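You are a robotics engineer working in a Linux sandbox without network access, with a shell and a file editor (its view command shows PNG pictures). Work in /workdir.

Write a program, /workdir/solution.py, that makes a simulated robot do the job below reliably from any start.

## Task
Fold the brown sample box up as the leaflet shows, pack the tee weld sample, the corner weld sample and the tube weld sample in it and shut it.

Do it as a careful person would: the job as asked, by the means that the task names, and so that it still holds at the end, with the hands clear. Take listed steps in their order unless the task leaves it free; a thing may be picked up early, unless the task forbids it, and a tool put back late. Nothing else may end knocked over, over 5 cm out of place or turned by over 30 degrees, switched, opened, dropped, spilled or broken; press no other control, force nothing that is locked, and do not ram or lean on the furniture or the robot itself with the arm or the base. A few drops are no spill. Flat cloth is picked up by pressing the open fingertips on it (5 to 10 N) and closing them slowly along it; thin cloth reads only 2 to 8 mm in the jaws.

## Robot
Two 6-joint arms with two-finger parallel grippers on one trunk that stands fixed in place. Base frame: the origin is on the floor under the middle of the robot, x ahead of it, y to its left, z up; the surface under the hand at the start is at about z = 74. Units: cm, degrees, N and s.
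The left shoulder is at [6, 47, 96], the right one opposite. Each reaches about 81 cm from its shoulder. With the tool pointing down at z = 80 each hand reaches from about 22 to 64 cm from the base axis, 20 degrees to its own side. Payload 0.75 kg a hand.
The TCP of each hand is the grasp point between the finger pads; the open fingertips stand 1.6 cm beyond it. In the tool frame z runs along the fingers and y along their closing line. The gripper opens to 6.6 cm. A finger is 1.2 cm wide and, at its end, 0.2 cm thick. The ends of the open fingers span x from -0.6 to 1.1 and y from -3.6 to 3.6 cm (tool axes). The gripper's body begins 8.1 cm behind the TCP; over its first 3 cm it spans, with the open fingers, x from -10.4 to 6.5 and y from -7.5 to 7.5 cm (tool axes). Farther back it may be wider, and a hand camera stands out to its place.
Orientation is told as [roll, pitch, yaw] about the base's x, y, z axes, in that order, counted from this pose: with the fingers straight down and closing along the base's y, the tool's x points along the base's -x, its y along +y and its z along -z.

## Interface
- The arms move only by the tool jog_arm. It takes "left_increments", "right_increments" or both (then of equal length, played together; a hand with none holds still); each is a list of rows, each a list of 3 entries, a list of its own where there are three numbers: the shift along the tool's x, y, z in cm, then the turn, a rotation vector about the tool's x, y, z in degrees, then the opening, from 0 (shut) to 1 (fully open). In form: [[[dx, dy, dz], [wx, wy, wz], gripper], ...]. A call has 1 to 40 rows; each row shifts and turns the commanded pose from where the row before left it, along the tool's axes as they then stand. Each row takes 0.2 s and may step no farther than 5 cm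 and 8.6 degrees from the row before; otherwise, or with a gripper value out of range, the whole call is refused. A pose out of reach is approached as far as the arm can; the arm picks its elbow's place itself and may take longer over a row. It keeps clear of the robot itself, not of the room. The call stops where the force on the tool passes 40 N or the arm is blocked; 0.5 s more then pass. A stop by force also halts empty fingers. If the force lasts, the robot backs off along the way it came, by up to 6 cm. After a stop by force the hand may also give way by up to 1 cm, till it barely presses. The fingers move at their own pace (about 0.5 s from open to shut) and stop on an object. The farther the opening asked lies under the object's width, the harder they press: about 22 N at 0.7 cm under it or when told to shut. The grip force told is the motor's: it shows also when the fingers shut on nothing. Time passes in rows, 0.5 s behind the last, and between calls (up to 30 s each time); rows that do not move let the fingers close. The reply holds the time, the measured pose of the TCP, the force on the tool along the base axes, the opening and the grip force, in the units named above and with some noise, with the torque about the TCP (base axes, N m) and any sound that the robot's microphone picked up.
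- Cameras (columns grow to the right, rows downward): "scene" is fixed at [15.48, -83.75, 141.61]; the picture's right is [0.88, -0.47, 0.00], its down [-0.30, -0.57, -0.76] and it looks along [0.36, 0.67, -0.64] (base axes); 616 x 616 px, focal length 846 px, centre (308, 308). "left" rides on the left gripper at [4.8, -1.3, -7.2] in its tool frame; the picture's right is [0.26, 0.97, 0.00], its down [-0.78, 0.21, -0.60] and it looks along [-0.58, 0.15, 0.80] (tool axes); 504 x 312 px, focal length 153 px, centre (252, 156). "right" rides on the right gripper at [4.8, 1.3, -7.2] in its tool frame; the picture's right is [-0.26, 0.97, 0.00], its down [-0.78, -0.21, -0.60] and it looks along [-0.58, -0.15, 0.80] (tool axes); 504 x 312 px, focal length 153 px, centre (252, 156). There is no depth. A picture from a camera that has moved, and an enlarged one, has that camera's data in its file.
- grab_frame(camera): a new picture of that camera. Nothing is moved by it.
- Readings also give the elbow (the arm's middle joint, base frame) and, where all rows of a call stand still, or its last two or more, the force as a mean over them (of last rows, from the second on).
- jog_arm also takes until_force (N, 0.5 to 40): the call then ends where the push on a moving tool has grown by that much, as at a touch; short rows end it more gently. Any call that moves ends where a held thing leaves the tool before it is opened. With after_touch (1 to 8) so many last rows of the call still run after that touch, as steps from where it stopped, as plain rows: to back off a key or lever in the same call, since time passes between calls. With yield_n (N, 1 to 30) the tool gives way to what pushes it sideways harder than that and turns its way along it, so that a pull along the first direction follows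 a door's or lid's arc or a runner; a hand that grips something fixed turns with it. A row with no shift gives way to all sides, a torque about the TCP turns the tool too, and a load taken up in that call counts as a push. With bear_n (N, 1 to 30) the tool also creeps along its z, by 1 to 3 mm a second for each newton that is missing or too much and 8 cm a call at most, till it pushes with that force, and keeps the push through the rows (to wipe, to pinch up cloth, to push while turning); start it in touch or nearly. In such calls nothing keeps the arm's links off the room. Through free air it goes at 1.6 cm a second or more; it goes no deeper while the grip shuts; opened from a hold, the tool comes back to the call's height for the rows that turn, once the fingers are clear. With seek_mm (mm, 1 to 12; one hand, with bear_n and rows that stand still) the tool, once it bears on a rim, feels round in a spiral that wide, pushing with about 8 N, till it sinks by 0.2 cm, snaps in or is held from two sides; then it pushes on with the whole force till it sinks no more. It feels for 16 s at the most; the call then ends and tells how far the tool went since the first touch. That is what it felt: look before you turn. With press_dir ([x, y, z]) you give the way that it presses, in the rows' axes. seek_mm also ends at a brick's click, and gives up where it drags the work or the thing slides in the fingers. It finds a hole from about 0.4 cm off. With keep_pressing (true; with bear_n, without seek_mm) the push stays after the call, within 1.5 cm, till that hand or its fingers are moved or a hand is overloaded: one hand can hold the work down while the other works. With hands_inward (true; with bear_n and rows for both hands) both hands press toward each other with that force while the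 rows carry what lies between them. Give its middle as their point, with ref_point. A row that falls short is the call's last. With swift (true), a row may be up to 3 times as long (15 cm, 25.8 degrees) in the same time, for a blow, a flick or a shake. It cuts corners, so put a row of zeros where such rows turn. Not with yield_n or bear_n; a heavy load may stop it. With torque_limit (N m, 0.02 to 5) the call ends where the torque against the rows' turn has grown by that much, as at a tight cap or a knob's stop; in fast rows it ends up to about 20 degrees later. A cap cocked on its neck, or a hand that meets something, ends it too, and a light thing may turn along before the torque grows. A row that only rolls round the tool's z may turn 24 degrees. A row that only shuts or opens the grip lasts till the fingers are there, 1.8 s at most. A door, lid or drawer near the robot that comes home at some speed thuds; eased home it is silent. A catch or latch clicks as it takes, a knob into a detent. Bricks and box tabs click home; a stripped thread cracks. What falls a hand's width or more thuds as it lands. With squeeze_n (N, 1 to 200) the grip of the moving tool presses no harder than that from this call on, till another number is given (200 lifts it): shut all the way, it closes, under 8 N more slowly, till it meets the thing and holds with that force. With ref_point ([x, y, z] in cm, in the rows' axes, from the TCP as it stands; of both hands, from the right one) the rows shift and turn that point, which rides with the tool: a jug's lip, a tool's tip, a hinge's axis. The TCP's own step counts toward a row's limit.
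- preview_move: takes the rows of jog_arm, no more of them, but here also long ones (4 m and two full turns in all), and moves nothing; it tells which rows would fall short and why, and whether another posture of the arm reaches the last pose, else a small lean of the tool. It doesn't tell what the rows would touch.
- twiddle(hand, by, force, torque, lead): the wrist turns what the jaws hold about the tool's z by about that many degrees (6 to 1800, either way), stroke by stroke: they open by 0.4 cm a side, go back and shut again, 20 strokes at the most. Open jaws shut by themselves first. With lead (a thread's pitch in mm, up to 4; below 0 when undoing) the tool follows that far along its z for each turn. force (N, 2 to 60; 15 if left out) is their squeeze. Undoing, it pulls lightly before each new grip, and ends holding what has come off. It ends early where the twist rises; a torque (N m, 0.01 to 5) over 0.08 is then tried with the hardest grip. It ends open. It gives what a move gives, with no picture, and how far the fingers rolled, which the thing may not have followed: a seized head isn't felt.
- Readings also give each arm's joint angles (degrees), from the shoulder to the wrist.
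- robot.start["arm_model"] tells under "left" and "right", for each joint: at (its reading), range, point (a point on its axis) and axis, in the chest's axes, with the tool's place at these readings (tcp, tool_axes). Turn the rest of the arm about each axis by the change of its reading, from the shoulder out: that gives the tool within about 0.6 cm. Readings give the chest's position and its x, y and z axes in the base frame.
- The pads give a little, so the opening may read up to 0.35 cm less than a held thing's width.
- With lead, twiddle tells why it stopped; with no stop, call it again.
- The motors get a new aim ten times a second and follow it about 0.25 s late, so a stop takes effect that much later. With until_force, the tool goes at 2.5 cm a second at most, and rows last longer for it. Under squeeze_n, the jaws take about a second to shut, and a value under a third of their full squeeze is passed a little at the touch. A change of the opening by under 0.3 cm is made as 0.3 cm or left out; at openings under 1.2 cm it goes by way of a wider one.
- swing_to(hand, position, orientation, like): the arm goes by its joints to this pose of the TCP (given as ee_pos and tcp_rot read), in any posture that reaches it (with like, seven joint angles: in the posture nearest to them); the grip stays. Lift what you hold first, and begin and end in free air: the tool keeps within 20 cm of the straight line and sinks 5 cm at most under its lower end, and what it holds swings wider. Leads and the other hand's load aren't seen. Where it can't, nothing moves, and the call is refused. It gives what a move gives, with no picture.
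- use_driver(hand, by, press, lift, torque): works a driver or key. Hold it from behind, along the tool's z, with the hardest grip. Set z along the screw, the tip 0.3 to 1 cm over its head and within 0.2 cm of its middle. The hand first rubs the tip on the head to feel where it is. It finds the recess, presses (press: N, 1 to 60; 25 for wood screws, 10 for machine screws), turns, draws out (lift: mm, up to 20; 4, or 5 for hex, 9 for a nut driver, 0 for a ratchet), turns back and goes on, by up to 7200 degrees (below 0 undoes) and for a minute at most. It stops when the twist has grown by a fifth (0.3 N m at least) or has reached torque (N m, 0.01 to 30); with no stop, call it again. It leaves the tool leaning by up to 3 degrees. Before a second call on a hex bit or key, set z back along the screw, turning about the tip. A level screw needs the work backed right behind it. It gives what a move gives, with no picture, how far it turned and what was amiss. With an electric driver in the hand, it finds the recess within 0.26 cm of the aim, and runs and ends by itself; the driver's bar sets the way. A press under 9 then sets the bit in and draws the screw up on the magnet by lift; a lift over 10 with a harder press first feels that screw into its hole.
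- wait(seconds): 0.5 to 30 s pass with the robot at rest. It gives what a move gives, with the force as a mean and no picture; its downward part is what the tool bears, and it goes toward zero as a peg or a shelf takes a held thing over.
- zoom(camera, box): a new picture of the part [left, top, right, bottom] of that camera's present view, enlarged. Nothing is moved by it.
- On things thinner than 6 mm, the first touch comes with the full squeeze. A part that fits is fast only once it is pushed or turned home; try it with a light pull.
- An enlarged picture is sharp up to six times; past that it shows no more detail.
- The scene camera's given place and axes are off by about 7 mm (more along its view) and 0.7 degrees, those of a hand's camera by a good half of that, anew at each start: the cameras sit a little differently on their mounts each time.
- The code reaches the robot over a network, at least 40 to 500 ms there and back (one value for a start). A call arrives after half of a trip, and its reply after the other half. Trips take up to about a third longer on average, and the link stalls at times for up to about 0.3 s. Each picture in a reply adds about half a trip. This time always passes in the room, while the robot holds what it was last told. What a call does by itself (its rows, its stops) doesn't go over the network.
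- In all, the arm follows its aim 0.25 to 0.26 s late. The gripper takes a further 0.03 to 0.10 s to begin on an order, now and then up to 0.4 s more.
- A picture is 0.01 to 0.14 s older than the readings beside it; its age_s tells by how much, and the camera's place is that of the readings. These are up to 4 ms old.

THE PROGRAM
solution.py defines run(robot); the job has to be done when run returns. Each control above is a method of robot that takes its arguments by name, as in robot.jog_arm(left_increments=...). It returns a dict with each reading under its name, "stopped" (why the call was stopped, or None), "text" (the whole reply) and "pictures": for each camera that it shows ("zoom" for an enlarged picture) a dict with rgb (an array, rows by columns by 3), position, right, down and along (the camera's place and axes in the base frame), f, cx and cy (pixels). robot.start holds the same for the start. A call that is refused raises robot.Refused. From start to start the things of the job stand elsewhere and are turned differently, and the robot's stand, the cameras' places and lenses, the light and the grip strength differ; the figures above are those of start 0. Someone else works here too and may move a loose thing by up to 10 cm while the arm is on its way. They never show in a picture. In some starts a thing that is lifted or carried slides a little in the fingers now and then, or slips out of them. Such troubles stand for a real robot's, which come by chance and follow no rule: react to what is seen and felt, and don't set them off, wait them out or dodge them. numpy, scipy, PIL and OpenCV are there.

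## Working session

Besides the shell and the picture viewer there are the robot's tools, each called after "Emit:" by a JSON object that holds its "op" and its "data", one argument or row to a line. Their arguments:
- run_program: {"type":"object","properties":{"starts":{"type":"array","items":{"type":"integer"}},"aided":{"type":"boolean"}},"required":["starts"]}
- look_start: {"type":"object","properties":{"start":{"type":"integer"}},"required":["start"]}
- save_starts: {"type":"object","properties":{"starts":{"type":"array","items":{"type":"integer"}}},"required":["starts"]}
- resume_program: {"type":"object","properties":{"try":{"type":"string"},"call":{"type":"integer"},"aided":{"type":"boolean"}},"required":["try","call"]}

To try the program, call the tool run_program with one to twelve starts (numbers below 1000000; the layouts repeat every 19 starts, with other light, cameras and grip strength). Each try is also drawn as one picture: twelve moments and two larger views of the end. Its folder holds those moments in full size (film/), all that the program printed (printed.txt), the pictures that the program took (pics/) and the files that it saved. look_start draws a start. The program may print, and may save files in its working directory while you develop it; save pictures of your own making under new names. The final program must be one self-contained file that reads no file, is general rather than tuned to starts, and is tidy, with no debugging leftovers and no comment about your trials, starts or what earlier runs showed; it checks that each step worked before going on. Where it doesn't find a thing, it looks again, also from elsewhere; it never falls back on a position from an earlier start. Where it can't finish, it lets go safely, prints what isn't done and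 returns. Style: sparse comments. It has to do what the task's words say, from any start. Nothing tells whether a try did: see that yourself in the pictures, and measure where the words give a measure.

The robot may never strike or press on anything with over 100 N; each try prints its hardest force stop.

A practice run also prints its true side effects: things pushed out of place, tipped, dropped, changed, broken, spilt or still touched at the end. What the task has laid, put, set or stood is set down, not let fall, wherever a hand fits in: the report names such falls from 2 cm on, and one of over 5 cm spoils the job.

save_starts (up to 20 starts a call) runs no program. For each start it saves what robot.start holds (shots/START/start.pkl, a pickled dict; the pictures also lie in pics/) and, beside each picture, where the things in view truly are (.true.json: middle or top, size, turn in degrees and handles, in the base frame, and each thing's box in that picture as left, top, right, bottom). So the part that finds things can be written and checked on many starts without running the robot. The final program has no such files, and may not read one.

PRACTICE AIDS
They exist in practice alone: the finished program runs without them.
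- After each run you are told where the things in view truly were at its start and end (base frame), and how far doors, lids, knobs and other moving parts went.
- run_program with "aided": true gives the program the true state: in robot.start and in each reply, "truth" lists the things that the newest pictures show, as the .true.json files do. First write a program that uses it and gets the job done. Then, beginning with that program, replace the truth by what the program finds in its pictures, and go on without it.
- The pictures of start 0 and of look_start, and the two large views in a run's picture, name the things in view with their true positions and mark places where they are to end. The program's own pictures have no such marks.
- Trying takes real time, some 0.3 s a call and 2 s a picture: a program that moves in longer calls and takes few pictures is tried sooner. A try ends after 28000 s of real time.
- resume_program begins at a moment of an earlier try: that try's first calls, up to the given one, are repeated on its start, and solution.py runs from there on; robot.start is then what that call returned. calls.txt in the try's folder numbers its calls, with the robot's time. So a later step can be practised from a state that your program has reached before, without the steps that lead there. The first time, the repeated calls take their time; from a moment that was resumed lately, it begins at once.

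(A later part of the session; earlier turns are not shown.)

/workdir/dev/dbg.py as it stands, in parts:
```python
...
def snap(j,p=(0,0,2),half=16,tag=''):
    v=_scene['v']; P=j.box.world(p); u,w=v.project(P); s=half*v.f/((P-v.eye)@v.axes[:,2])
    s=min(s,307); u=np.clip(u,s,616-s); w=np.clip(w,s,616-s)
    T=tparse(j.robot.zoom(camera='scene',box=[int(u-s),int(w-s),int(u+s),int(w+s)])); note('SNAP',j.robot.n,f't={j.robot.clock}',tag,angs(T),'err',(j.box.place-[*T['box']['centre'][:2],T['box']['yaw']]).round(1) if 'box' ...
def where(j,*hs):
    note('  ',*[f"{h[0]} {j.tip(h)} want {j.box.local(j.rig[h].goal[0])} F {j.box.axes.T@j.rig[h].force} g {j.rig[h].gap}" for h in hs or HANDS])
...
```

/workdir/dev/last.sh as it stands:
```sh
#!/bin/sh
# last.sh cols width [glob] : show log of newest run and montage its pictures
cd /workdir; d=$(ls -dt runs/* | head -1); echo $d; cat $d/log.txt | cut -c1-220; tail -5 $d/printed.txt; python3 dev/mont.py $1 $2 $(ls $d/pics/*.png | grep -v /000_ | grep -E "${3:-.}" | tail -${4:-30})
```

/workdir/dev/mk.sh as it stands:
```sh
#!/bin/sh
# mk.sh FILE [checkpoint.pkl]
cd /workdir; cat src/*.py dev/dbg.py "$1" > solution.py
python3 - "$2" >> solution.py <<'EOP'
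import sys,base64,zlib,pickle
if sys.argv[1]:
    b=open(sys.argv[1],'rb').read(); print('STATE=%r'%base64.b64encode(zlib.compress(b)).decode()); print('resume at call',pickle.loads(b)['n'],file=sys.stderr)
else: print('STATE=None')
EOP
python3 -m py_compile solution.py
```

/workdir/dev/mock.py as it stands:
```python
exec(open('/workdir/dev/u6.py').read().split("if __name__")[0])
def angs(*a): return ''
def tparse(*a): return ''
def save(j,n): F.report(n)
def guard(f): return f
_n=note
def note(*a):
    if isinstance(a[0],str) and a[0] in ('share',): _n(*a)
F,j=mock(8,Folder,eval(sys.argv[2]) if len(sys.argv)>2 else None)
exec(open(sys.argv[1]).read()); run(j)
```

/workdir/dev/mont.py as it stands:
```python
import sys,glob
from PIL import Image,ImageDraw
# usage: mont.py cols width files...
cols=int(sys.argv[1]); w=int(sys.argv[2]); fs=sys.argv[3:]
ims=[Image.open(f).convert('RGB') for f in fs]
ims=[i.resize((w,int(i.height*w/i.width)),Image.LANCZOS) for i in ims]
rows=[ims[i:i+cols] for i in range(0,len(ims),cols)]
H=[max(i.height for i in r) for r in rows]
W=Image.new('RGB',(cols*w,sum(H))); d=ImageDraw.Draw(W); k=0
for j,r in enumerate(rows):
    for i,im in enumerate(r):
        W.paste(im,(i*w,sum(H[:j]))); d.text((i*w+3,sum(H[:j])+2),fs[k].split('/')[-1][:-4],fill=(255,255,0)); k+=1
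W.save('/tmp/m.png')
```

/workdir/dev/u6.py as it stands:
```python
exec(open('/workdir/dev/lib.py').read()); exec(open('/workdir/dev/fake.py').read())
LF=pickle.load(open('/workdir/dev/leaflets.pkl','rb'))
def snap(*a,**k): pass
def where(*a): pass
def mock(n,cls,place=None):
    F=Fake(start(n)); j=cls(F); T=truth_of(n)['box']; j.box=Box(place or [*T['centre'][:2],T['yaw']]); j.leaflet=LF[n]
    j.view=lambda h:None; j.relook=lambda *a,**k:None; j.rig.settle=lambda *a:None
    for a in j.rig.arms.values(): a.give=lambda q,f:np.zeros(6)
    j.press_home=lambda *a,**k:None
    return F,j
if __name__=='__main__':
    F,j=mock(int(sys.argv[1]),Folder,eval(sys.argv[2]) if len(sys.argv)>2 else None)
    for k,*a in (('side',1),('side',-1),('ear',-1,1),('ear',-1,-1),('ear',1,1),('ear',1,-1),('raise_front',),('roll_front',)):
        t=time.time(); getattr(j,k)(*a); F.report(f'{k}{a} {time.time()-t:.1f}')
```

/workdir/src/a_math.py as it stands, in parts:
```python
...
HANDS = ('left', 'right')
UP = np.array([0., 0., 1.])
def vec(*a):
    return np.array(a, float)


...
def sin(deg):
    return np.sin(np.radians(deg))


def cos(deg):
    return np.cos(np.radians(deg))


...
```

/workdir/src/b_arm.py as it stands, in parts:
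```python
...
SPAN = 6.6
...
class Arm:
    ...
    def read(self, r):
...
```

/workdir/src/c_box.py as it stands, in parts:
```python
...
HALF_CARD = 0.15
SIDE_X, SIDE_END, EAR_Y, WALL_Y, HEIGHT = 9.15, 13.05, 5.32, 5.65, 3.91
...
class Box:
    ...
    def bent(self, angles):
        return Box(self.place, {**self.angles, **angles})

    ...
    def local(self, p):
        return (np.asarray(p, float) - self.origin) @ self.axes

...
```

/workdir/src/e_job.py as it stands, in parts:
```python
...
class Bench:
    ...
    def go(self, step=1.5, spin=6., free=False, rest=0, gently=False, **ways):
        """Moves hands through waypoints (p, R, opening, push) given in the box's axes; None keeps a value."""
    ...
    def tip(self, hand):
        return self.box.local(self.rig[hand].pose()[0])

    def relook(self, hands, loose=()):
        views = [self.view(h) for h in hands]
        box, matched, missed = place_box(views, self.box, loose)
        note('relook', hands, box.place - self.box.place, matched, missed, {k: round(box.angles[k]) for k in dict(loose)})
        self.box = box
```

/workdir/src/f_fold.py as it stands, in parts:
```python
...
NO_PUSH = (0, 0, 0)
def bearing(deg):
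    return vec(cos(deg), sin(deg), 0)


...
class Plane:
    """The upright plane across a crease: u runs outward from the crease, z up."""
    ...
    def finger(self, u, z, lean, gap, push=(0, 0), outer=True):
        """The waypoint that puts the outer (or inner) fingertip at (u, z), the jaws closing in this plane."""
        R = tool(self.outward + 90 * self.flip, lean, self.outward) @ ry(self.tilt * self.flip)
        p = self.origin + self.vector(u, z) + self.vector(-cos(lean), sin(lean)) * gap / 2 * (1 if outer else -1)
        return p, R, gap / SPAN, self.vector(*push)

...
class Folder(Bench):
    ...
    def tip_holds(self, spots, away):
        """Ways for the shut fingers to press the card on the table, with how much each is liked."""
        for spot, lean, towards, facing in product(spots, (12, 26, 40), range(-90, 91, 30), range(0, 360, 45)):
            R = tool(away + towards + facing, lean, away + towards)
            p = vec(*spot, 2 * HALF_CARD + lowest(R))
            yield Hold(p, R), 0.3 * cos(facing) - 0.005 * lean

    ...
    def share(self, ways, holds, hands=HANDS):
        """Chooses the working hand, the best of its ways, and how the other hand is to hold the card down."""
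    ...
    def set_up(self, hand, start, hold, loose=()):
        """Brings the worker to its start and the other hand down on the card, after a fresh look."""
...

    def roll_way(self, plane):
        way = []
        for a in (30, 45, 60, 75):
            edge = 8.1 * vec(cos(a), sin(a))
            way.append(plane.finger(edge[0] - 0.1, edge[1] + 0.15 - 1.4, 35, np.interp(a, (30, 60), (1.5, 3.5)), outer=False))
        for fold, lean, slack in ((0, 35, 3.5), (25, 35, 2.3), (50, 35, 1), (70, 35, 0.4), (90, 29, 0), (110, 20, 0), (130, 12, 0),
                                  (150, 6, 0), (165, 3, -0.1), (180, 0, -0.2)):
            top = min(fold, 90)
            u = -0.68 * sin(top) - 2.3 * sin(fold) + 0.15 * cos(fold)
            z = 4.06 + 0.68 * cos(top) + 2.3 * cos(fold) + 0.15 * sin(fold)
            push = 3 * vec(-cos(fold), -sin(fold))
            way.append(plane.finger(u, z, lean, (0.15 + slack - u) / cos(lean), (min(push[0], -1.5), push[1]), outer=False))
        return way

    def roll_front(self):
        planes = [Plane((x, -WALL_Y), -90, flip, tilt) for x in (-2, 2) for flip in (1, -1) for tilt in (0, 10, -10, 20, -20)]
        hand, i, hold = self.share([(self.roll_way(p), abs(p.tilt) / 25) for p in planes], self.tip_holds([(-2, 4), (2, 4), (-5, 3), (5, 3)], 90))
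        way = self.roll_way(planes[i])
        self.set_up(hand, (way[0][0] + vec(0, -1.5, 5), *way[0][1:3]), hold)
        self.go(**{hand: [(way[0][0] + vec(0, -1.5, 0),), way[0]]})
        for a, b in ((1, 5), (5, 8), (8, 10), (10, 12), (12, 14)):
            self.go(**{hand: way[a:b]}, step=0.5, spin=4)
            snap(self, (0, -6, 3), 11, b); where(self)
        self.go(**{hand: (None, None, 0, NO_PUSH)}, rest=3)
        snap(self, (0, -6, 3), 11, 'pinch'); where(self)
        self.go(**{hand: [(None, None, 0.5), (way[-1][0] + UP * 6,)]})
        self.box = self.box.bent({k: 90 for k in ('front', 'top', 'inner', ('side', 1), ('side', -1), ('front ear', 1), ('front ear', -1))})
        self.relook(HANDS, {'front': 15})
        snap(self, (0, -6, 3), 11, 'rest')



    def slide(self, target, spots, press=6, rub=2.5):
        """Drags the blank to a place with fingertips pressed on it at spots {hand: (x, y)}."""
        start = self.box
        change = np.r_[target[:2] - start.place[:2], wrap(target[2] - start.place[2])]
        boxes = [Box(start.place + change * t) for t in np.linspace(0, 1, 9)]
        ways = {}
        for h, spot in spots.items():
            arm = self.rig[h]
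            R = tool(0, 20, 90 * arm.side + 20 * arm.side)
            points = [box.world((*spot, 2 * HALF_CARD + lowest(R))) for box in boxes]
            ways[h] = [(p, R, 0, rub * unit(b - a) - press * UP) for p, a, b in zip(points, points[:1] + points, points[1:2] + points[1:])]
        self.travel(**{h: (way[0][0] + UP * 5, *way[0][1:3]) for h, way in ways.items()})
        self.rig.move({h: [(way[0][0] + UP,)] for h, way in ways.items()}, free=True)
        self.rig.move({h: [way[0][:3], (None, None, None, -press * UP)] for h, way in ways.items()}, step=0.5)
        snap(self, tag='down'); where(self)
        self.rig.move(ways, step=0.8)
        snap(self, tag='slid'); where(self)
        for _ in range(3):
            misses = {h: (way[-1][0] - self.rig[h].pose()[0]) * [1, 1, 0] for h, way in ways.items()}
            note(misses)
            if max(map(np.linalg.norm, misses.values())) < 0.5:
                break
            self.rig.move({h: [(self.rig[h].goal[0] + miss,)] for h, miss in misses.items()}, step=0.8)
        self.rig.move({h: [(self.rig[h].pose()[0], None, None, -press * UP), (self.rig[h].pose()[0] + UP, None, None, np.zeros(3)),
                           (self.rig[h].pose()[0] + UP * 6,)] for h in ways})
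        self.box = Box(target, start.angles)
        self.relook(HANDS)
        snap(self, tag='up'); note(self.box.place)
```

```bash
cd /workdir && python3 - <<'EOF'
p='src/f_fold.py'; s=open(p).read()
old=s[s.index("    def roll_way"):s.index("    def slide")]
new='''    def roll_way(self, plane):
        """One finger leads the inner wall over; the other stands behind the front wall and keeps it just short of upright."""
        f, t, i = (self.box.angles[k] for k in ('front', 'top', 'inner'))
        way = []
        for front, top, inner, at, lean, slack, push in (
                (f - 10, t, i, 2.7, 32, 1.5, (0, 0)), (70, max(t, 8), max(i, 4), 2.7, 32, 1.5, (-0.7, 0)),
                (90, max(t, 25), max(i, 10), 2.8, 30, 1.5, (-1.5, -0.5)), (91, max(t, 45), max(i, 10), 2.9, 30, 1.2, (-1.2, -1)),
                (90, 58, max(i, 10), 2.9, 28, 1, (-0.8, -1.5)), (83, 72, max(i, 10), 2.5, 25, 0, (0, -2)),
                (83, 86, max(i, 14), 2.2, 22, 0, (0, -2)), (84, 86, max(i, 30), 2.1, 18, 0, (0, -2.5)),
                (86, 86, 48, 2.1, 12, 0, (-0.5, -2)), (89, 88, 68, 2.2, 6, 0, (-1, -1.5)), (90, 90, 90, 2.4, 0, -0.2, (-1.5, -1))):
            a = front + top + inner
            u, z = (HEIGHT * bearing(front) + 0.68 * bearing(front + top) + at * bearing(a) + HALF_CARD * bearing(a - 90))[:2]
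            gap = (HALF_CARD - u * sin(front) + z * cos(front)) / sin(front + lean) + slack
            way.append(plane.finger(u, z + HALF_CARD, lean, np.clip(gap, 0, SPAN), push, outer=False))
        return way

    def roll_front(self):
        planes = [Plane((x, -WALL_Y), -90, flip, tilt) for x in (-2, 2) for flip in (1, -1) for tilt in (0, 10, -10, 20, -20)]
        hand, i, hold = self.share([(self.roll_way(p), abs(p.tilt) / 25) for p in planes], self.tip_holds([(-2, 4), (2, 4), (-5, 3), (5, 3)], 90))
        way = self.roll_way(planes[i])
        self.set_up(hand, (way[0][0] + vec(0, -1.5, 5), *way[0][1:3]), hold)
        self.go(**{hand: [(way[0][0] + vec(0, -1.5, 0),), way[0]]}, free=True)
        for a, b in ((1, 4), (4, 5), (5, 6), (6, 7), (7, 8), (8, 9), (9, 10), (10, 11)):
            self.go(**{hand: way[a:b]}, step=0.5, spin=4)
            snap(self, (0, -6, 3), 11, b); where(self, hand)
        self.go(**{hand: (None, None, 0, NO_PUSH)}, rest=3)
        snap(self, (0, -6, 3), 11, 'pinch'); where(self)
        self.go(**{hand: [(None, None, 0.5), (way[-1][0] + UP * 6,)]})
        self.box = self.box.bent({k: 90 for k in ('front', 'top', 'inner', ('side', 1), ('side', -1), ('front ear', 1), ('front ear', -1))})
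        self.relook(HANDS, {'front': 15})
        snap(self, (0, -6, 3), 11, 'rest')

'''
s=s.replace(old,new)
open(p,'w').write(s)
EOF
cat > dev/f3.py <<'EOF'
@guard
def run(j):
    if j.box.angles['front']==0: j.box=j.box.bent({'front':45})
    j.roll_front(); save(j,'rolled')
EOF
python3 dev/mock.py dev/f3.py "[41.5,0,-36]" | tail -2; dev/mk.sh dev/f3.py runs/050_start8/ck_raised.pkl
```

```text
share right 19 margin 3 hold [-5.    3.    0.52] [0.   0.44 0.9 ] [ 0.    0.9  -0.44]
rolled         t=23 apart/easeL/easeR/lowL/lowR [ 2.9 18.5 12.9  5.4  7.4]resume at call 193
```

Emit:
{"op": "resume_program", "data": {
  "try": "050_start8",
  "call": 193,
  "aided": true
}}

```text
start 8: the program ran to its end; ended at 337 s after 25 calls; force stops 0; side effects: lab box is still touched; picture: runs/051_start8/film.png
truly, at the start (base frame, cm): brown sample box middle [36.2, -3.8, 74.1], turned -35.0 degrees; tee weld sample middle [39.6, 24.8, 75.0], turned -35.0 degrees; brown sample box inside top [36.3, -3.6, 74.3], turned -35.0 degrees; corner weld sample middle [23.7, 20.0, 75.0], turned 99.0 degrees; tube weld sample middle [62.7, -18.0, 75.0], turned 59.0 degrees; brown sample box right front ear middle [40.7, -16.5, 74.1], turned to -0.0 degrees (shut 90.0, open 0.0); brown sample box right side middle [45.2, -10.2, 74.1], turned to 0.0 degrees (shut 90.0, open 0.0); brown sample box wall top middle [30.4, -11.8, 74.1], turned to -0.0 degrees (shut 90.0, open 0.0); brown sample box front wall middle [31.7, -10.0, 74.1], turned to -0.0 degrees (shut 90.0, open 0.0); brown sample box inner wall middle [29.1, -13.7, 74.1], turned to -0.0 degrees (shut 90.0, open 0.0); brown sample box right back ear middle [49.6, -4.0, 74.1], turned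 to 0.0 degrees (shut 90.0, open 0.0); brown sample box left lid wing middle [36.6, 14.3, 74.1], turned to 0.0 degrees (shut 90.0, open 0.0); brown sample box left back ear middle [31.5, 8.8, 74.1], turned to 0.0 degrees (shut 90.0, open 0.0); brown sample box back wall middle [40.6, 2.5, 74.1], turned to -0.0 degrees (shut 90.0, open 0.0); brown sample box left front ear middle [22.6, -3.7, 74.1], turned to -0.0 degrees (shut 90.0, open 0.0); brown sample box left side middle [27.1, 2.7, 74.1], turned to 0.0 degrees (shut 90.0, open 0.0)
truly, at the end (base frame, cm): brown sample box middle [41.8, 0.7, 74.1], turned -36.0 degrees; tee weld sample middle [39.6, 24.8, 75.0], turned -35.0 degrees; brown sample box inside top [41.9, 0.8, 74.3], turned -36.0 degrees; tube weld sample middle [62.7, -18.0, 75.0], turned 59.0 degrees; brown sample box back wall middle [46.3, 6.8, 74.2], turned to 0.7 degrees (shut 90.0, open 0.0); brown sample box inner wall middle [37.9, -4.6, 79.3], turned to 34.0 degrees (shut 90.0, open 0.0); brown sample box right back ear middle [50.5, 0.8, 76.1], turned to 92.2 degrees (shut 90.0, open 0.0); brown sample box wall top middle [37.1, -5.8, 77.6], turned to 48.9 degrees (shut 90.0, open 0.0); brown sample box right front ear middle [44.1, -7.6, 76.1], turned to 89.0 degrees (shut 90.0, open 0.0); brown sample box front wall middle [37.7, -4.9, 75.7], turned to 52.1 degrees (shut 90.0, open 0.0); brown sample box right side middle [49.2, -4.7, 76.1], turned to 89.1 degrees (shut 90.0, open 0.0); brown sample box left back ear middle [39.5, 9.4, 76.2], turned to 80.9 degrees (shut 90.0, open 0.0); brown sample box lid middle [50.5, 12.6, 74.2], turned to -0.3 degrees (shut 90.0, open 0.0); brown sample box left side middle [34.4, 6.1, 76.1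], turned to 87.7 degrees (shut 90.0, open 0.0); brown sample box left front ear middle [33.1, 0.4, 76.2], turned to 88.7 degrees (shut 90.0, open 0.0); brown sample box right lid wing middle [58.8, 6.8, 74.2], turned to 0.2 degrees (shut 90.0, open 0.0)
truly, parts that move: brown sample box right front ear turns from 90 (shut) to 0 (open) degrees: -0 at the start, -32.6 to 172 on the way, 89 at the end; brown sample box right side turns from 90 (shut) to 0 (open) degrees: 0 at the start, 0 to 91.9 on the way, 89.1 at the end; brown sample box wall top turns from 90 (shut) to 0 (open) degrees: -0 at the start, -0.6 to 89.7 on the way, 48.9 at the end; brown sample box front wall turns from 90 (shut) to 0 (open) degrees: -0 at the start, -0 to 92.5 on the way, 52.1 at the end; brown sample box inner wall turns from 90 (shut) to 0 (open) degrees: -0 at the start, -0.3 to 67 on the way, 34 at the end; brown sample box right back ear turns from 90 (shut) to 0 (open) degrees: 0 at the start, 0 to 92.5 on the way, 92.2 at the end; brown sample box left lid wing turns from 90 (shut) to 0 (open) degrees: 0 at the start, 0 to 0.4 on the way, 0.4 at the end; brown sample box left back ear turns from 90 (shut) to 0 (open) degrees: 0 at the start, 0 to 93.3 on the way, 80.9 at the end
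```

```bash
cd /workdir && dev/last.sh 4 300 zoom 12
```

```text
runs/051_start8
share right 19 margin 3 hold [2.   4.   0.62] [-0.32  0.56  0.77] [ 0.34  0.82 -0.45]
relook ['right'] [ 0.06 -0.06  0.2 ] 81 17 {}
SNAP 198 t=324.0 4 ls=85 rs=83 lfe=126 rfe=111 lbe=81 rbe=92 fw=92 wt=42 iw=12 bw=1 box=[41.8, 0.6]-36 err [-0.2 -0.6 -0.4]
   r [ 2.1  -4.94  5.04] want [ 2.01 -4.78  5.13] F [ -1.56 -15.43   5.9 ] g 4.59
SNAP 200 t=325.2 5 ls=85 rs=83 lfe=126 rfe=112 lbe=81 rbe=92 fw=92 wt=52 iw=12 bw=1 box=[41.8, 0.6]-36 err [-0.2 -0.6 -0.4]
   r [ 2.1  -4.72  4.58] want [ 2.   -4.58  4.52] F [ -2.21 -15.04   6.3 ] g 4.86
SNAP 202 t=326.7 6 ls=85 rs=83 lfe=102 rfe=98 lbe=81 rbe=92 fw=91 wt=55 iw=10 bw=1 box=[41.8, 0.6]-36 err [-0.2 -0.6 -0.4]
   r [ 2.14 -4.4   4.92] want [ 2.01 -4.68  4.39] F [-2.14 -9.4   6.9 ] g 3.51
SNAP 204 t=327.9 7 ls=85 rs=84 lfe=97 rfe=98 lbe=81 rbe=92 fw=91 wt=67 iw=10 bw=1 box=[41.8, 0.6]-36 err [-0.2 -0.6 -0.4]
   r [ 2.13 -4.2   4.4 ] want [ 2.   -4.7   3.61] F [-1.42 -8.87  7.9 ] g 3.27
SNAP 206 t=329.0 8 ls=86 rs=86 lfe=100 rfe=100 lbe=81 rbe=92 fw=91 wt=76 iw=11 bw=1 box=[41.8, 0.6]-36 err [-0.2 -0.6 -0.4]
   r [ 2.11 -4.26  4.07] want [ 1.99 -4.72  3.14] F [-1.24 -9.61  9.1 ] g 3.0
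SNAP 208 t=330.2 9 ls=88 rs=88 lfe=100 rfe=100 lbe=81 rbe=92 fw=91 wt=80 iw=19 bw=1 box=[41.8, 0.6]-36 err [-0.2 -0.6 -0.4]
   r [ 2.12 -4.31  3.79] want [ 2.01 -4.76  2.65] F [ -1.09 -17.07  15.4 ] g 2.65
SNAP 210 t=331.5 10 ls=88 rs=88 lfe=98 rfe=98 lbe=81 rbe=92 fw=91 wt=77 iw=34 bw=1 box=[41.8, 0.6]-36 err [-0.2 -0.6 -0.4]
   r [ 2.11 -4.37  3.63] want [ 1.99 -4.9   2.07] F [ -0.57 -21.16  18.8 ] g 2.38
SNAP 212 t=332.8 11 ls=89 rs=89 lfe=93 rfe=93 lbe=81 rbe=92 fw=91 wt=90 iw=67 bw=1 box=[41.8, 0.7]-36 err [-0.2 -0.7 -0.4]
   r [ 2.13 -4.88  3.46] want [ 2.   -5.27  1.66] F [ -1.32 -27.05  20.6 ] g 1.27
SNAP 214 t=334.4 pinch ls=89 rs=89 lfe=93 rfe=93 lbe=81 rbe=92 fw=91 wt=90 iw=67 bw=1 box=[41.8, 0.7]-36 err [-0.1 -0.6 -0.4]
   l [1.94 3.94 0.33] want [2.14 2.66 0.62] F [ 2.63 -1.04 24.6 ] g 0.0 r [ 2.13 -4.97  3.45] want [ 2.   -5.31  1.66] F [ 4.61  3.02 19.8 ] g 1.16
relook ('left', 'right') [-0.19  0.3  -0.79] 25 96 {'front': 90}
SNAP 218 t=336.6 rest ls=88 rs=89 lfe=89 rfe=89 lbe=81 rbe=92 fw=52 wt=49 iw=34 bw=1 box=[41.8, 0.7]-36 err [-0.4 -0.4 -1.2]
CHECKPOINT rolled call 218 t 336.6
```

View /tmp/m.png

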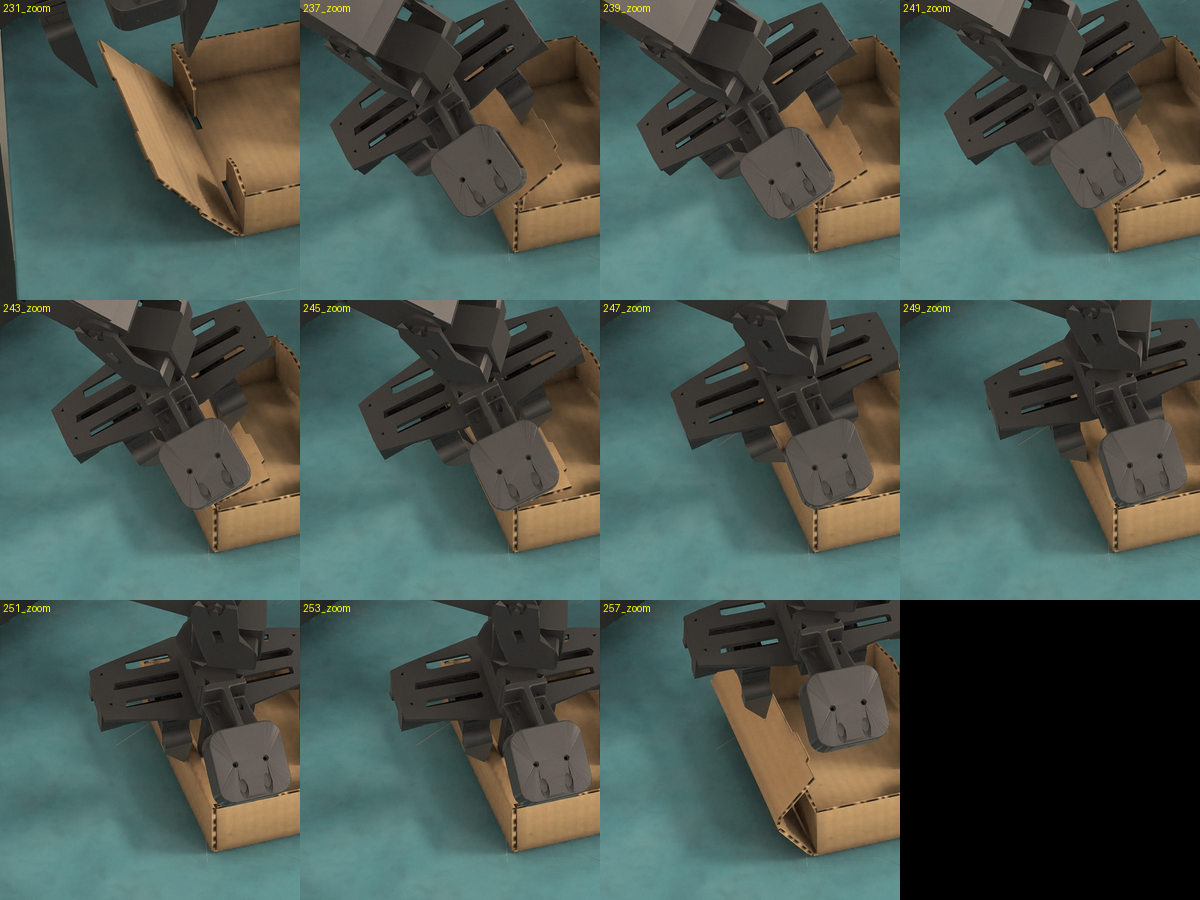

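```bash
cd /workdir && python3 - <<'EOF'
p='src/f_fold.py'; s=open(p).read()
old=s[s.index("                (90, 58, max(i, 10)"):s.index("            a = front + top + inner")]
new='''                (89, 60, max(i, 10), 2.7, 28, 1.5, (-0.5, -2.5)), (85, 74, max(i, 10), 2.5, 25, 1.2, (0.5, -3.5)),
                (85, 88, max(i, 14), 2.3, 20, 1, (0.5, -4)), (85, 88, max(i, 32), 2.3, 14, 0.8, (0.5, -4)),
                (86, 88, 52, 2.6, 6, 0.6, (0, -4)), (89, 90, 70, 2.7, 2, 0.3, (-1, -2.5)), (90, 90, 90, 2.7, 0, 0, (-1.5, -1))):
'''
s=s.replace(old,new)
open(p,'w').write(s)
EOF
python3 dev/mock.py dev/f3.py "[41.5,0,-36]" | tail -2; dev/mk.sh dev/f3.py runs/050_start8/ck_raised.pkl
```

```text
share right 19 margin 3 hold [-5.    3.    0.52] [0.   0.44 0.9 ] [ 0.    0.9  -0.44]
rolled         t=23 apart/easeL/easeR/lowL/lowR [ 3.4 18.5 12.8  5.4  7.4]resume at call 193
```

Emit:
{"op": "resume_program", "data": {
  "try": "050_start8",
  "call": 193,
  "aided": true
}}

```text
start 8: the program ran to its end; ended at 342 s after 27 calls; force stops 0; side effects: lab box is still touched; picture: runs/052_start8/film.png
truly, at the start (base frame, cm): brown sample box middle [36.2, -3.8, 74.1], turned -35.0 degrees; tee weld sample middle [39.6, 24.8, 75.0], turned -35.0 degrees; brown sample box inside top [36.3, -3.6, 74.3], turned -35.0 degrees; corner weld sample middle [23.7, 20.0, 75.0], turned 99.0 degrees; tube weld sample middle [62.7, -18.0, 75.0], turned 59.0 degrees; brown sample box right front ear middle [40.7, -16.5, 74.1], turned to -0.0 degrees (shut 90.0, open 0.0); brown sample box right side middle [45.2, -10.2, 74.1], turned to 0.0 degrees (shut 90.0, open 0.0); brown sample box wall top middle [30.4, -11.8, 74.1], turned to -0.0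 degrees (shut 90.0, open 0.0); brown sample box front wall middle [31.7, -10.0, 74.1], turned to -0.0 degrees (shut 90.0, open 0.0); brown sample box inner wall middle [29.1, -13.7, 74.1], turned to -0.0 degrees (shut 90.0, open 0.0); brown sample box right back ear middle [49.6, -4.0, 74.1], turned to 0.0 degrees (shut 90.0, open 0.0); brown sample box left lid wing middle [36.6, 14.3, 74.1], turned to 0.0 degrees (shut 90.0, open 0.0); brown sample box left back ear middle [31.5, 8.8, 74.1], turned to 0.0 degrees (shut 90.0, open 0.0); brown sample box back wall middle [40.6, 2.5, 74.1], turned to -0.0 degrees (shut 90.0, open 0.0); brown sample box left front ear middle [22.6, -3.7, 74.1], turned to -0.0 degrees (shut 90.0, open 0.0); brown sample box left side middle [27.1, 2.7, 74.1], turned to 0.0 degrees (shut 90.0, open 0.0)
truly, at the end (base frame, cm): brown sample box middle [41.9, 0.8, 74.1], turned -36.0 degrees; tee weld sample middle [39.6, 24.8, 75.0], turned -35.0 degrees; brown sample box inside top [42.0, 1.0, 74.3], turned -36.0 degrees; tube weld sample middle [62.7, -18.0, 75.0], turned 59.0 degrees; brown sample box back wall middle [46.4, 7.0, 74.1], turned to 0.3 degrees (shut 90.0, open 0.0); brown sample box inner wall middle [38.1, -4.4, 79.1], turned to 29.1 degrees (shut 90.0, open 0.0); brown sample box right back ear middle [50.6, 1.0, 76.0], turned to 92.2 degrees (shut 90.0, open 0.0); brown sample box wall top middle [37.2, -5.6, 77.5], turned to 56.9 degrees (shut 90.0, open 0.0); brown sample box right front ear middle [44.1, -7.4, 76.0], turned to 89.4 degrees (shut 90.0, open 0.0); brown sample box front wall middle [37.8, -4.7, 75.7], turned to 51.4 degrees (shut 90.0, open 0.0); brown sample box right side middle [49.3, -4.6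, 76.1], turned to 91.3 degrees (shut 90.0, open 0.0); brown sample box left back ear middle [39.6, 9.6, 76.2], turned to 80.9 degrees (shut 90.0, open 0.0); brown sample box lid middle [50.6, 12.7, 74.2], turned to -0.3 degrees (shut 90.0, open 0.0); brown sample box left side middle [34.5, 6.3, 76.1], turned to 87.7 degrees (shut 90.0, open 0.0); brown sample box left front ear middle [33.3, 0.5, 76.2], turned to 89.1 degrees (shut 90.0, open 0.0); brown sample box right lid wing middle [58.9, 6.9, 74.2], turned to 0.2 degrees (shut 90.0, open 0.0)
truly, parts that move: brown sample box right front ear turns from 90 (shut) to 0 (open) degrees: -0 at the start, -0 to 110.8 on the way, 89.4 at the end; brown sample box right side turns from 90 (shut) to 0 (open) degrees: 0 at the start, 0 to 92 on the way, 91.3 at the end; brown sample box wall top turns from 90 (shut) to 0 (open) degrees: -0 at the start, -0 to 98.3 on the way, 56.9 at the end; brown sample box front wall turns from 90 (shut) to 0 (open) degrees: -0 at the start, -0 to 92.4 on the way, 51.4 at the end; brown sample box inner wall turns from 90 (shut) to 0 (open) degrees: -0 at the start, -0 to 56.6 on the way, 29.1 at the end; brown sample box right back ear turns from 90 (shut) to 0 (open) degrees: 0 at the start, 0 to 92.3 on the way, 92.2 at the end; brown sample box left lid wing turns from 90 (shut) to 0 (open) degrees: 0 at the start, 0 to 0 on the way, 0 at the end; brown sample box left back ear turns from 90 (shut) to 0 (open) degrees: 0 at the start, 0 to 80.9 on the way, 80.9 at the end
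```

```bash
cd /workdir && dev/last.sh 4 300 zoom 4
```

```text
runs/052_start8
share right 19 margin 3 hold [2.   4.   0.62] [-0.32  0.56  0.77] [ 0.34  0.82 -0.45]
relook ['right'] [ 0.1  -0.06  0.21] 80 20 {}
SNAP 198 t=323.6 4 ls=85 rs=83 lfe=125 rfe=111 lbe=81 rbe=92 fw=92 wt=42 iw=12 bw=1 box=[41.8, 0.6]-36 err [-0.2 -0.6 -0.3]
   r [ 2.07 -4.88  5.09] want [ 2.01 -4.78  5.13] F [ -2.  -15.    5.6] g 4.59
SNAP 200 t=324.8 5 ls=85 rs=83 lfe=118 rfe=107 lbe=81 rbe=92 fw=92 wt=50 iw=12 bw=1 box=[41.8, 0.6]-36 err [-0.2 -0.6 -0.3]
   r [ 2.09 -4.81  4.7 ] want [ 2.   -4.93  4.32] F [ -2.14 -10.76   7.3 ] g 5.1
SNAP 202 t=325.9 6 ls=85 rs=83 lfe=95 rfe=97 lbe=81 rbe=92 fw=90 wt=62 iw=11 bw=1 box=[41.8, 0.6]-36 err [-0.2 -0.6 -0.3]
   r [ 2.13 -4.87  4.35] want [ 2.   -5.05  3.92] F [-1.99 -7.42  7.3 ] g 4.75
SNAP 204 t=327.1 7 ls=89 rs=89 lfe=93 rfe=93 lbe=81 rbe=92 fw=83 wt=90 iw=12 bw=1 box=[41.8, 0.6]-36 err [-0.2 -0.6 -0.3]
   r [ 2.14 -5.02  3.41] want [ 2.   -5.    3.27] F [-1.68 -9.19  6.7 ] g 4.27
SNAP 206 t=328.4 8 ls=90 rs=90 lfe=92 rfe=92 lbe=81 rbe=92 fw=83 wt=94 iw=15 bw=1 box=[41.8, 0.6]-36 err [-0.2 -0.6 -0.3]
   r [ 2.13 -4.91  3.36] want [ 2.   -4.99  2.84] F [ -1.03 -12.43  10.5 ] g 3.78
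SNAP 208 t=329.6 9 ls=92 rs=92 lfe=94 rfe=94 lbe=81 rbe=92 fw=86 wt=94 iw=25 bw=1 box=[41.8, 0.6]-36 err [-0.2 -0.6 -0.3]
   r [ 2.12 -4.55  3.06] want [ 2.   -4.93  2.19] F [ -1.58 -12.71  13.8 ] g 3.21
  go on: stopped in row 2 (right hand): the held thing left the tool;
  go on: stopped in row 4 (right hand): the held thing left the tool;
SNAP 212 t=336.0 10 ls=92 rs=92 lfe=91 rfe=91 lbe=81 rbe=92 fw=90 wt=98 iw=47 box=[41.9, 0.8]-36 err [-0.1 -0.6 -0.3]
   r [ 2.08 -4.52  2.14] want [ 1.99 -5.26  1.57] F [ 0.08 -6.52  9.1 ] g 2.27
SNAP 214 t=337.0 11 ls=92 rs=92 lfe=90 rfe=90 lbe=81 rbe=92 fw=90 wt=98 iw=56 box=[41.9, 0.8]-36 err [-0.1 -0.6 -0.3]
   r [ 2.06 -4.74  2.11] want [ 2.   -5.33  1.36] F [ -1.31 -18.97   9.7 ] g 1.76
SNAP 216 t=338.6 pinch ls=92 rs=92 lfe=90 rfe=90 lbe=81 rbe=92 fw=89 wt=98 iw=57 box=[41.9, 0.8]-36 err [-0.1 -0.6 -0.3]
   l [1.91 3.92 0.3 ] want [2.12 2.49 0.62] F [-3.61 -0.67 22.7 ] g 0.0 r [ 2.06 -4.73  2.1 ] want [ 2.   -5.33  1.36] F [4.33 9.64 9.3 ] g 1.76
relook ('left', 'right') [-0.28  0.46 -1.18] 32 90 {'front': 90}
SNAP 220 t=340.8 rest ls=88 rs=91 lfe=89 rfe=89 lbe=81 rbe=92 fw=51 wt=57 iw=29 box=[41.9, 0.8]-36 err [-0.4 -0.2 -1.5]
CHECKPOINT rolled call 220 t 340.8
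```

```bash
cd /workdir && python3 - <<'EOF'
p='src/f_fold.py'; s=open(p).read()
old=s[s.index("                (85, 88, max(i, 14), 2.3, 20"):s.index("            way.append(plane.finger(u, z + HALF_CARD")]
new='''                (85, 88, max(i, 14), 2.3, 18, 1, (0.5, -4)), (86, 90, max(i, 30), 2.5, 10, 0.8, (0.5, -4)),
                (87, 90, 48, 2.9, 2, 0.7, (0, -3.5)), (89, 90, 58, 3.2, -6, 0.4, (-0.5, -2)), (90, 90, 90, 2.7, -6, 0, (-1.5, 0))):
            a = front + top + inner
            u, z = (HEIGHT * bearing(front) + 0.68 * bearing(front + top) + at * bearing(a) + HALF_CARD * bearing(a - 90))[:2]
            gap = (HALF_CARD - u * sin(front) + z * cos(front)) / sin(front + lean) + slack + (4.2 - z) * max(cos(front + lean), 0)
'''
s=s.replace(old,new)
old=s[s.index("        for a, b in ((1, 4), (4, 5)"):s.index("        self.go(**{hand: [(None, None, 0.5), (way[-1][0] + UP * 6,)]})")]
new='''        for a, b in ((1, 6), (6, 8), (8, 9), (9, 10)):
            self.go(**{hand: way[a:b]}, step=0.5, spin=4)
            snap(self, (0, -6, 3), 11, b); where(self, hand)
        p, R, _, push = way[-1]
        p = vec(*p[:2], self.tip(hand)[2] + 0.3)
        self.go(**{hand: (p, R, 0.2, push)}, step=0.15)
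        snap(self, (0, -6, 3), 11, 'closed'); where(self)
        self.go(**{hand: (None, None, 0)}, rest=3)
        snap(self, (0, -6, 3), 11, 'pinch'); where(self)
'''
s=s.replace(old,new)
open(p,'w').write(s)
EOF
python3 dev/mock.py dev/f3.py "[41.5,0,-36]" | tail -2; dev/mk.sh dev/f3.py runs/050_start8/ck_raised.pkl
```

```text
share right 9 margin 2.4341328487370575 hold [-5.    3.    0.62] [0.   0.64 0.77] [ 0.    0.77 -0.64]
rolled         t=23 apart/easeL/easeR/lowL/lowR [ 2.  15.7  8.6  3.4  7.5]resume at call 193
```

Emit:
{"op": "resume_program", "data": {
  "try": "050_start8",
  "call": 193,
  "aided": true
}}

```text
start 8: the program ran to its end; ended at 336 s after 19 calls; force stops 0; side effects: lab box is still touched; picture: runs/053_start8/film.png
truly, at the start (base frame, cm): brown sample box middle [36.2, -3.8, 74.1], turned -35.0 degrees; tee weld sample middle [39.6, 24.8, 75.0], turned -35.0 degrees; brown sample box inside top [36.3, -3.6, 74.3], turned -35.0 degrees; corner weld sample middle [23.7, 20.0, 75.0], turned 99.0 degrees; tube weld sample middle [62.7, -18.0, 75.0], turned 59.0 degrees; brown sample box right front ear middle [40.7, -16.5, 74.1], turned to -0.0 degrees (shut 90.0, open 0.0); brown sample box right side middle [45.2, -10.2, 74.1], turned to 0.0 degrees (shut 90.0, open 0.0); brown sample box wall top middle [30.4, -11.8, 74.1], turned to -0.0 degrees (shut 90.0, open 0.0); brown sample box front wall middle [31.7, -10.0, 74.1], turned to -0.0 degrees (shut 90.0, open 0.0); brown sample box inner wall middle [29.1, -13.7, 74.1], turned to -0.0 degrees (shut 90.0, open 0.0); brown sample box right back ear middle [49.6, -4.0, 74.1], turned to 0.0 degrees (shut 90.0, open 0.0); brown sample box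 left lid wing middle [36.6, 14.3, 74.1], turned to 0.0 degrees (shut 90.0, open 0.0); brown sample box left back ear middle [31.5, 8.8, 74.1], turned to 0.0 degrees (shut 90.0, open 0.0); brown sample box back wall middle [40.6, 2.5, 74.1], turned to -0.0 degrees (shut 90.0, open 0.0); brown sample box left front ear middle [22.6, -3.7, 74.1], turned to -0.0 degrees (shut 90.0, open 0.0); brown sample box left side middle [27.1, 2.7, 74.1], turned to 0.0 degrees (shut 90.0, open 0.0)
truly, at the end (base frame, cm): brown sample box middle [41.7, 0.6, 74.1], turned -36.0 degrees; tee weld sample middle [39.6, 24.8, 75.0], turned -35.0 degrees; brown sample box inside top [41.8, 0.8, 74.3], turned -36.0 degrees; corner weld sample middle [23.7, 20.0, 75.0], turned 99.0 degrees; tube weld sample middle [62.7, -18.0, 75.0], turned 59.0 degrees; brown sample box back wall middle [46.3, 6.8, 74.2], turned to 0.9 degrees (shut 90.0, open 0.0); brown sample box inner wall middle [37.9, -4.5, 78.9], turned to 40.9 degrees (shut 90.0, open 0.0); brown sample box right back ear middle [50.4, 0.8, 76.0], turned to 92.2 degrees (shut 90.0, open 0.0); brown sample box wall top middle [37.0, -5.9, 77.5], turned to 54.8 degrees (shut 90.0, open 0.0); brown sample box right front ear middle [44.0, -7.6, 76.0], turned to 89.5 degrees (shut 90.0, open 0.0); brown sample box front wall middle [37.6, -4.9, 75.7], turned to 50.1 degrees (shut 90.0, open 0.0); brown sample box right side middle [49.1, -4.8, 76.1], turned to 91.2 degrees (shut 90.0, open 0.0); brown sample box left back ear middle [39.4, 9.4, 76.2], turned to 80.9 degrees (shut 90.0, open 0.0); brown sample box lid middle [50.5, 12.5, 74.2], turned to -0.5 degrees (shut 90.0, open 0.0); brown sample box left side middle [34.3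, 6.1, 76.1], turned to 87.7 degrees (shut 90.0, open 0.0); brown sample box left front ear middle [33.1, 0.3, 76.2], turned to 88.3 degrees (shut 90.0, open 0.0)
truly, parts that move: brown sample box right front ear turns from 90 (shut) to 0 (open) degrees: -0 at the start, -0 to 95.8 on the way, 89.5 at the end; brown sample box right side turns from 90 (shut) to 0 (open) degrees: 0 at the start, 0 to 92 on the way, 91.2 at the end; brown sample box wall top turns from 90 (shut) to 0 (open) degrees: -0 at the start, -0 to 97.4 on the way, 54.8 at the end; brown sample box front wall turns from 90 (shut) to 0 (open) degrees: -0 at the start, -0 to 89.6 on the way, 50.1 at the end; brown sample box inner wall turns from 90 (shut) to 0 (open) degrees: -0 at the start, -0 to 82.3 on the way, 40.9 at the end; brown sample box right back ear turns from 90 (shut) to 0 (open) degrees: 0 at the start, 0 to 92.3 on the way, 92.2 at the end; brown sample box left lid wing turns from 90 (shut) to 0 (open) degrees: 0 at the start, 0 to 0 on the way, 0 at the end; brown sample box left back ear turns from 90 (shut) to 0 (open) degrees: 0 at the start, 0 to 80.9 on the way, 80.9 at the end
```

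```bash
cd /workdir && dev/last.sh 4 300 zoom 4
```

```text
runs/053_start8
share right 19 margin 2.08 hold [2.   4.   0.62] [-0.32  0.56  0.77] [ 0.34  0.82 -0.45]
relook ['right'] [ 0.1  -0.09  0.21] 72 19 {}
SNAP 198 t=324.6 6 ls=85 rs=83 lfe=94 rfe=95 lbe=81 rbe=92 fw=88 wt=65 iw=12 bw=1 box=[41.8, 0.6]-36 err [-0.2 -0.7 -0.4]
   r [ 2.17 -4.94  4.28] want [ 2.01 -5.07  3.92] F [-1.67 -8.19  6.7 ] g 4.75
SNAP 200 t=326.2 8 ls=92 rs=92 lfe=95 rfe=95 lbe=81 rbe=92 fw=87 wt=96 iw=16 bw=1 box=[41.8, 0.6]-36 err [-0.2 -0.7 -0.4]
   r [ 2.16 -4.72  3.15] want [ 2.   -4.85  2.8 ] F [ -2.04 -10.56   9.6 ] g 3.89
SNAP 202 t=327.6 9 ls=92 rs=92 lfe=95 rfe=95 lbe=81 rbe=92 fw=87 wt=95 iw=22 bw=1 box=[41.8, 0.6]-36 err [-0.2 -0.7 -0.4]
   r [ 2.14 -4.41  3.08] want [ 2.   -4.84  2.08] F [ -2.26 -13.46  13.  ] g 3.56
SNAP 204 t=328.9 10 ls=92 rs=92 lfe=92 rfe=92 lbe=81 rbe=92 fw=88 wt=97 iw=36 bw=1 box=[41.8, 0.6]-36 err [-0.2 -0.7 -0.4]
   r [ 2.13 -4.32  2.3 ] want [ 2.01 -4.87  1.65] F [ -2.  -15.5   8.1] g 3.59
SNAP 206 t=331.8 closed ls=89 rs=91 lfe=89 rfe=90 lbe=81 rbe=92 fw=88 wt=89 iw=72 bw=3 box=[41.8, 0.6]-36 TILT 3 err [-0.2 -0.7 -0.4]
   l [1.89 3.94 0.42] want [2.1  2.78 0.62] F [ 1.91 -1.08 25.  ] g 0.0 r [ 2.04 -4.81  2.95] want [ 1.99 -5.46  2.6 ] F [ 6.   24.41 -6.7 ] g 1.59
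SNAP 208 t=333.4 pinch ls=88 rs=91 lfe=90 rfe=90 lbe=81 rbe=92 fw=90 wt=81 iw=82 bw=4 box=[41.8, 0.6]-36 TILT 4 err [-0.2 -0.7 -0.4]
   l [1.89 3.94 0.42] want [2.1  2.77 0.62] F [ 2.21 -0.98 24.8 ] g 0.0 r [ 2.03 -4.8   3.07] want [ 1.99 -5.47  2.6 ] F [ -0.92 -15.95   4.  ] g 1.4
relook ('left', 'right') [-0.24  0.51 -1.43] 27 85 {'front': 90}
SNAP 212 t=335.2 rest ls=88 rs=91 lfe=88 rfe=90 lbe=81 rbe=92 fw=50 wt=55 iw=41 bw=1 box=[41.7, 0.6]-36 err [-0.4 -0.1 -1.8]
CHECKPOINT rolled call 212 t 335.2
```

```bash
cd /workdir && python3 - <<'EOF'
p='src/f_fold.py'; s=open(p).read()
old=s[s.index("                (87, 90, 48, 2.9, 2, 0.7"):s.index("            a = front + top + inner")]
new='''                (87, 90, 48, 2.9, 2, 0.7, (0.5, -4)), (88, 90, 55, 3.4, -4, 0.5, (0.5, -3))):
'''
s=s.replace(old,new)
s=s.replace('''np.clip(gap, 0, SPAN), push, outer=False))
        return way
''','''np.clip(gap, 0, SPAN), push, outer=False))
        return way + [plane.finger(-2.85, 0.4 + plane.floor, -4, 3.6, (0, -3), outer=False), plane.finger(-0.85, 0.5 + plane.floor, -4, 1.1, (-1.5, 0), outer=False)]
''')
old=s[s.index("        for a, b in ((1, 6), (6, 8)"):s.index("        snap(self, (0, -6, 3), 11, 'closed')")]
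new='''        for a, b in ((1, 6), (6, 10), (10, 11)):
            self.go(**{hand: way[a:b]}, step=0.5, spin=4)
            snap(self, (0, -6, 3), 11, b); where(self, hand)
        for _ in range(2):
            high = self.tip(hand)[2] - way[-2][0][2]
            if high > 0.25:
                self.go(**{hand: (self.box.local(self.rig[hand].goal[0]) - UP * min(high, 0.6),)}, step=0.3)
                snap(self, (0, -6, 3), 11, 'down'); where(self, hand)
        self.go(**{hand: way[-1]}, step=0.15)
'''
s=s.replace(old,new)
open(p,'w').write(s)
EOF
python3 dev/mock.py dev/f3.py "[41.5,0,-36]" | tail -2; dev/mk.sh dev/f3.py runs/050_start8/ck_raised.pkl
```

```text
share right 9 margin 2.495114469209433 hold [-5.    3.    0.62] [0.   0.64 0.77] [ 0.    0.77 -0.64]
rolled         t=24 apart/easeL/easeR/lowL/lowR [ 2.1 15.7  8.3  3.4  6.7]resume at call 193
```

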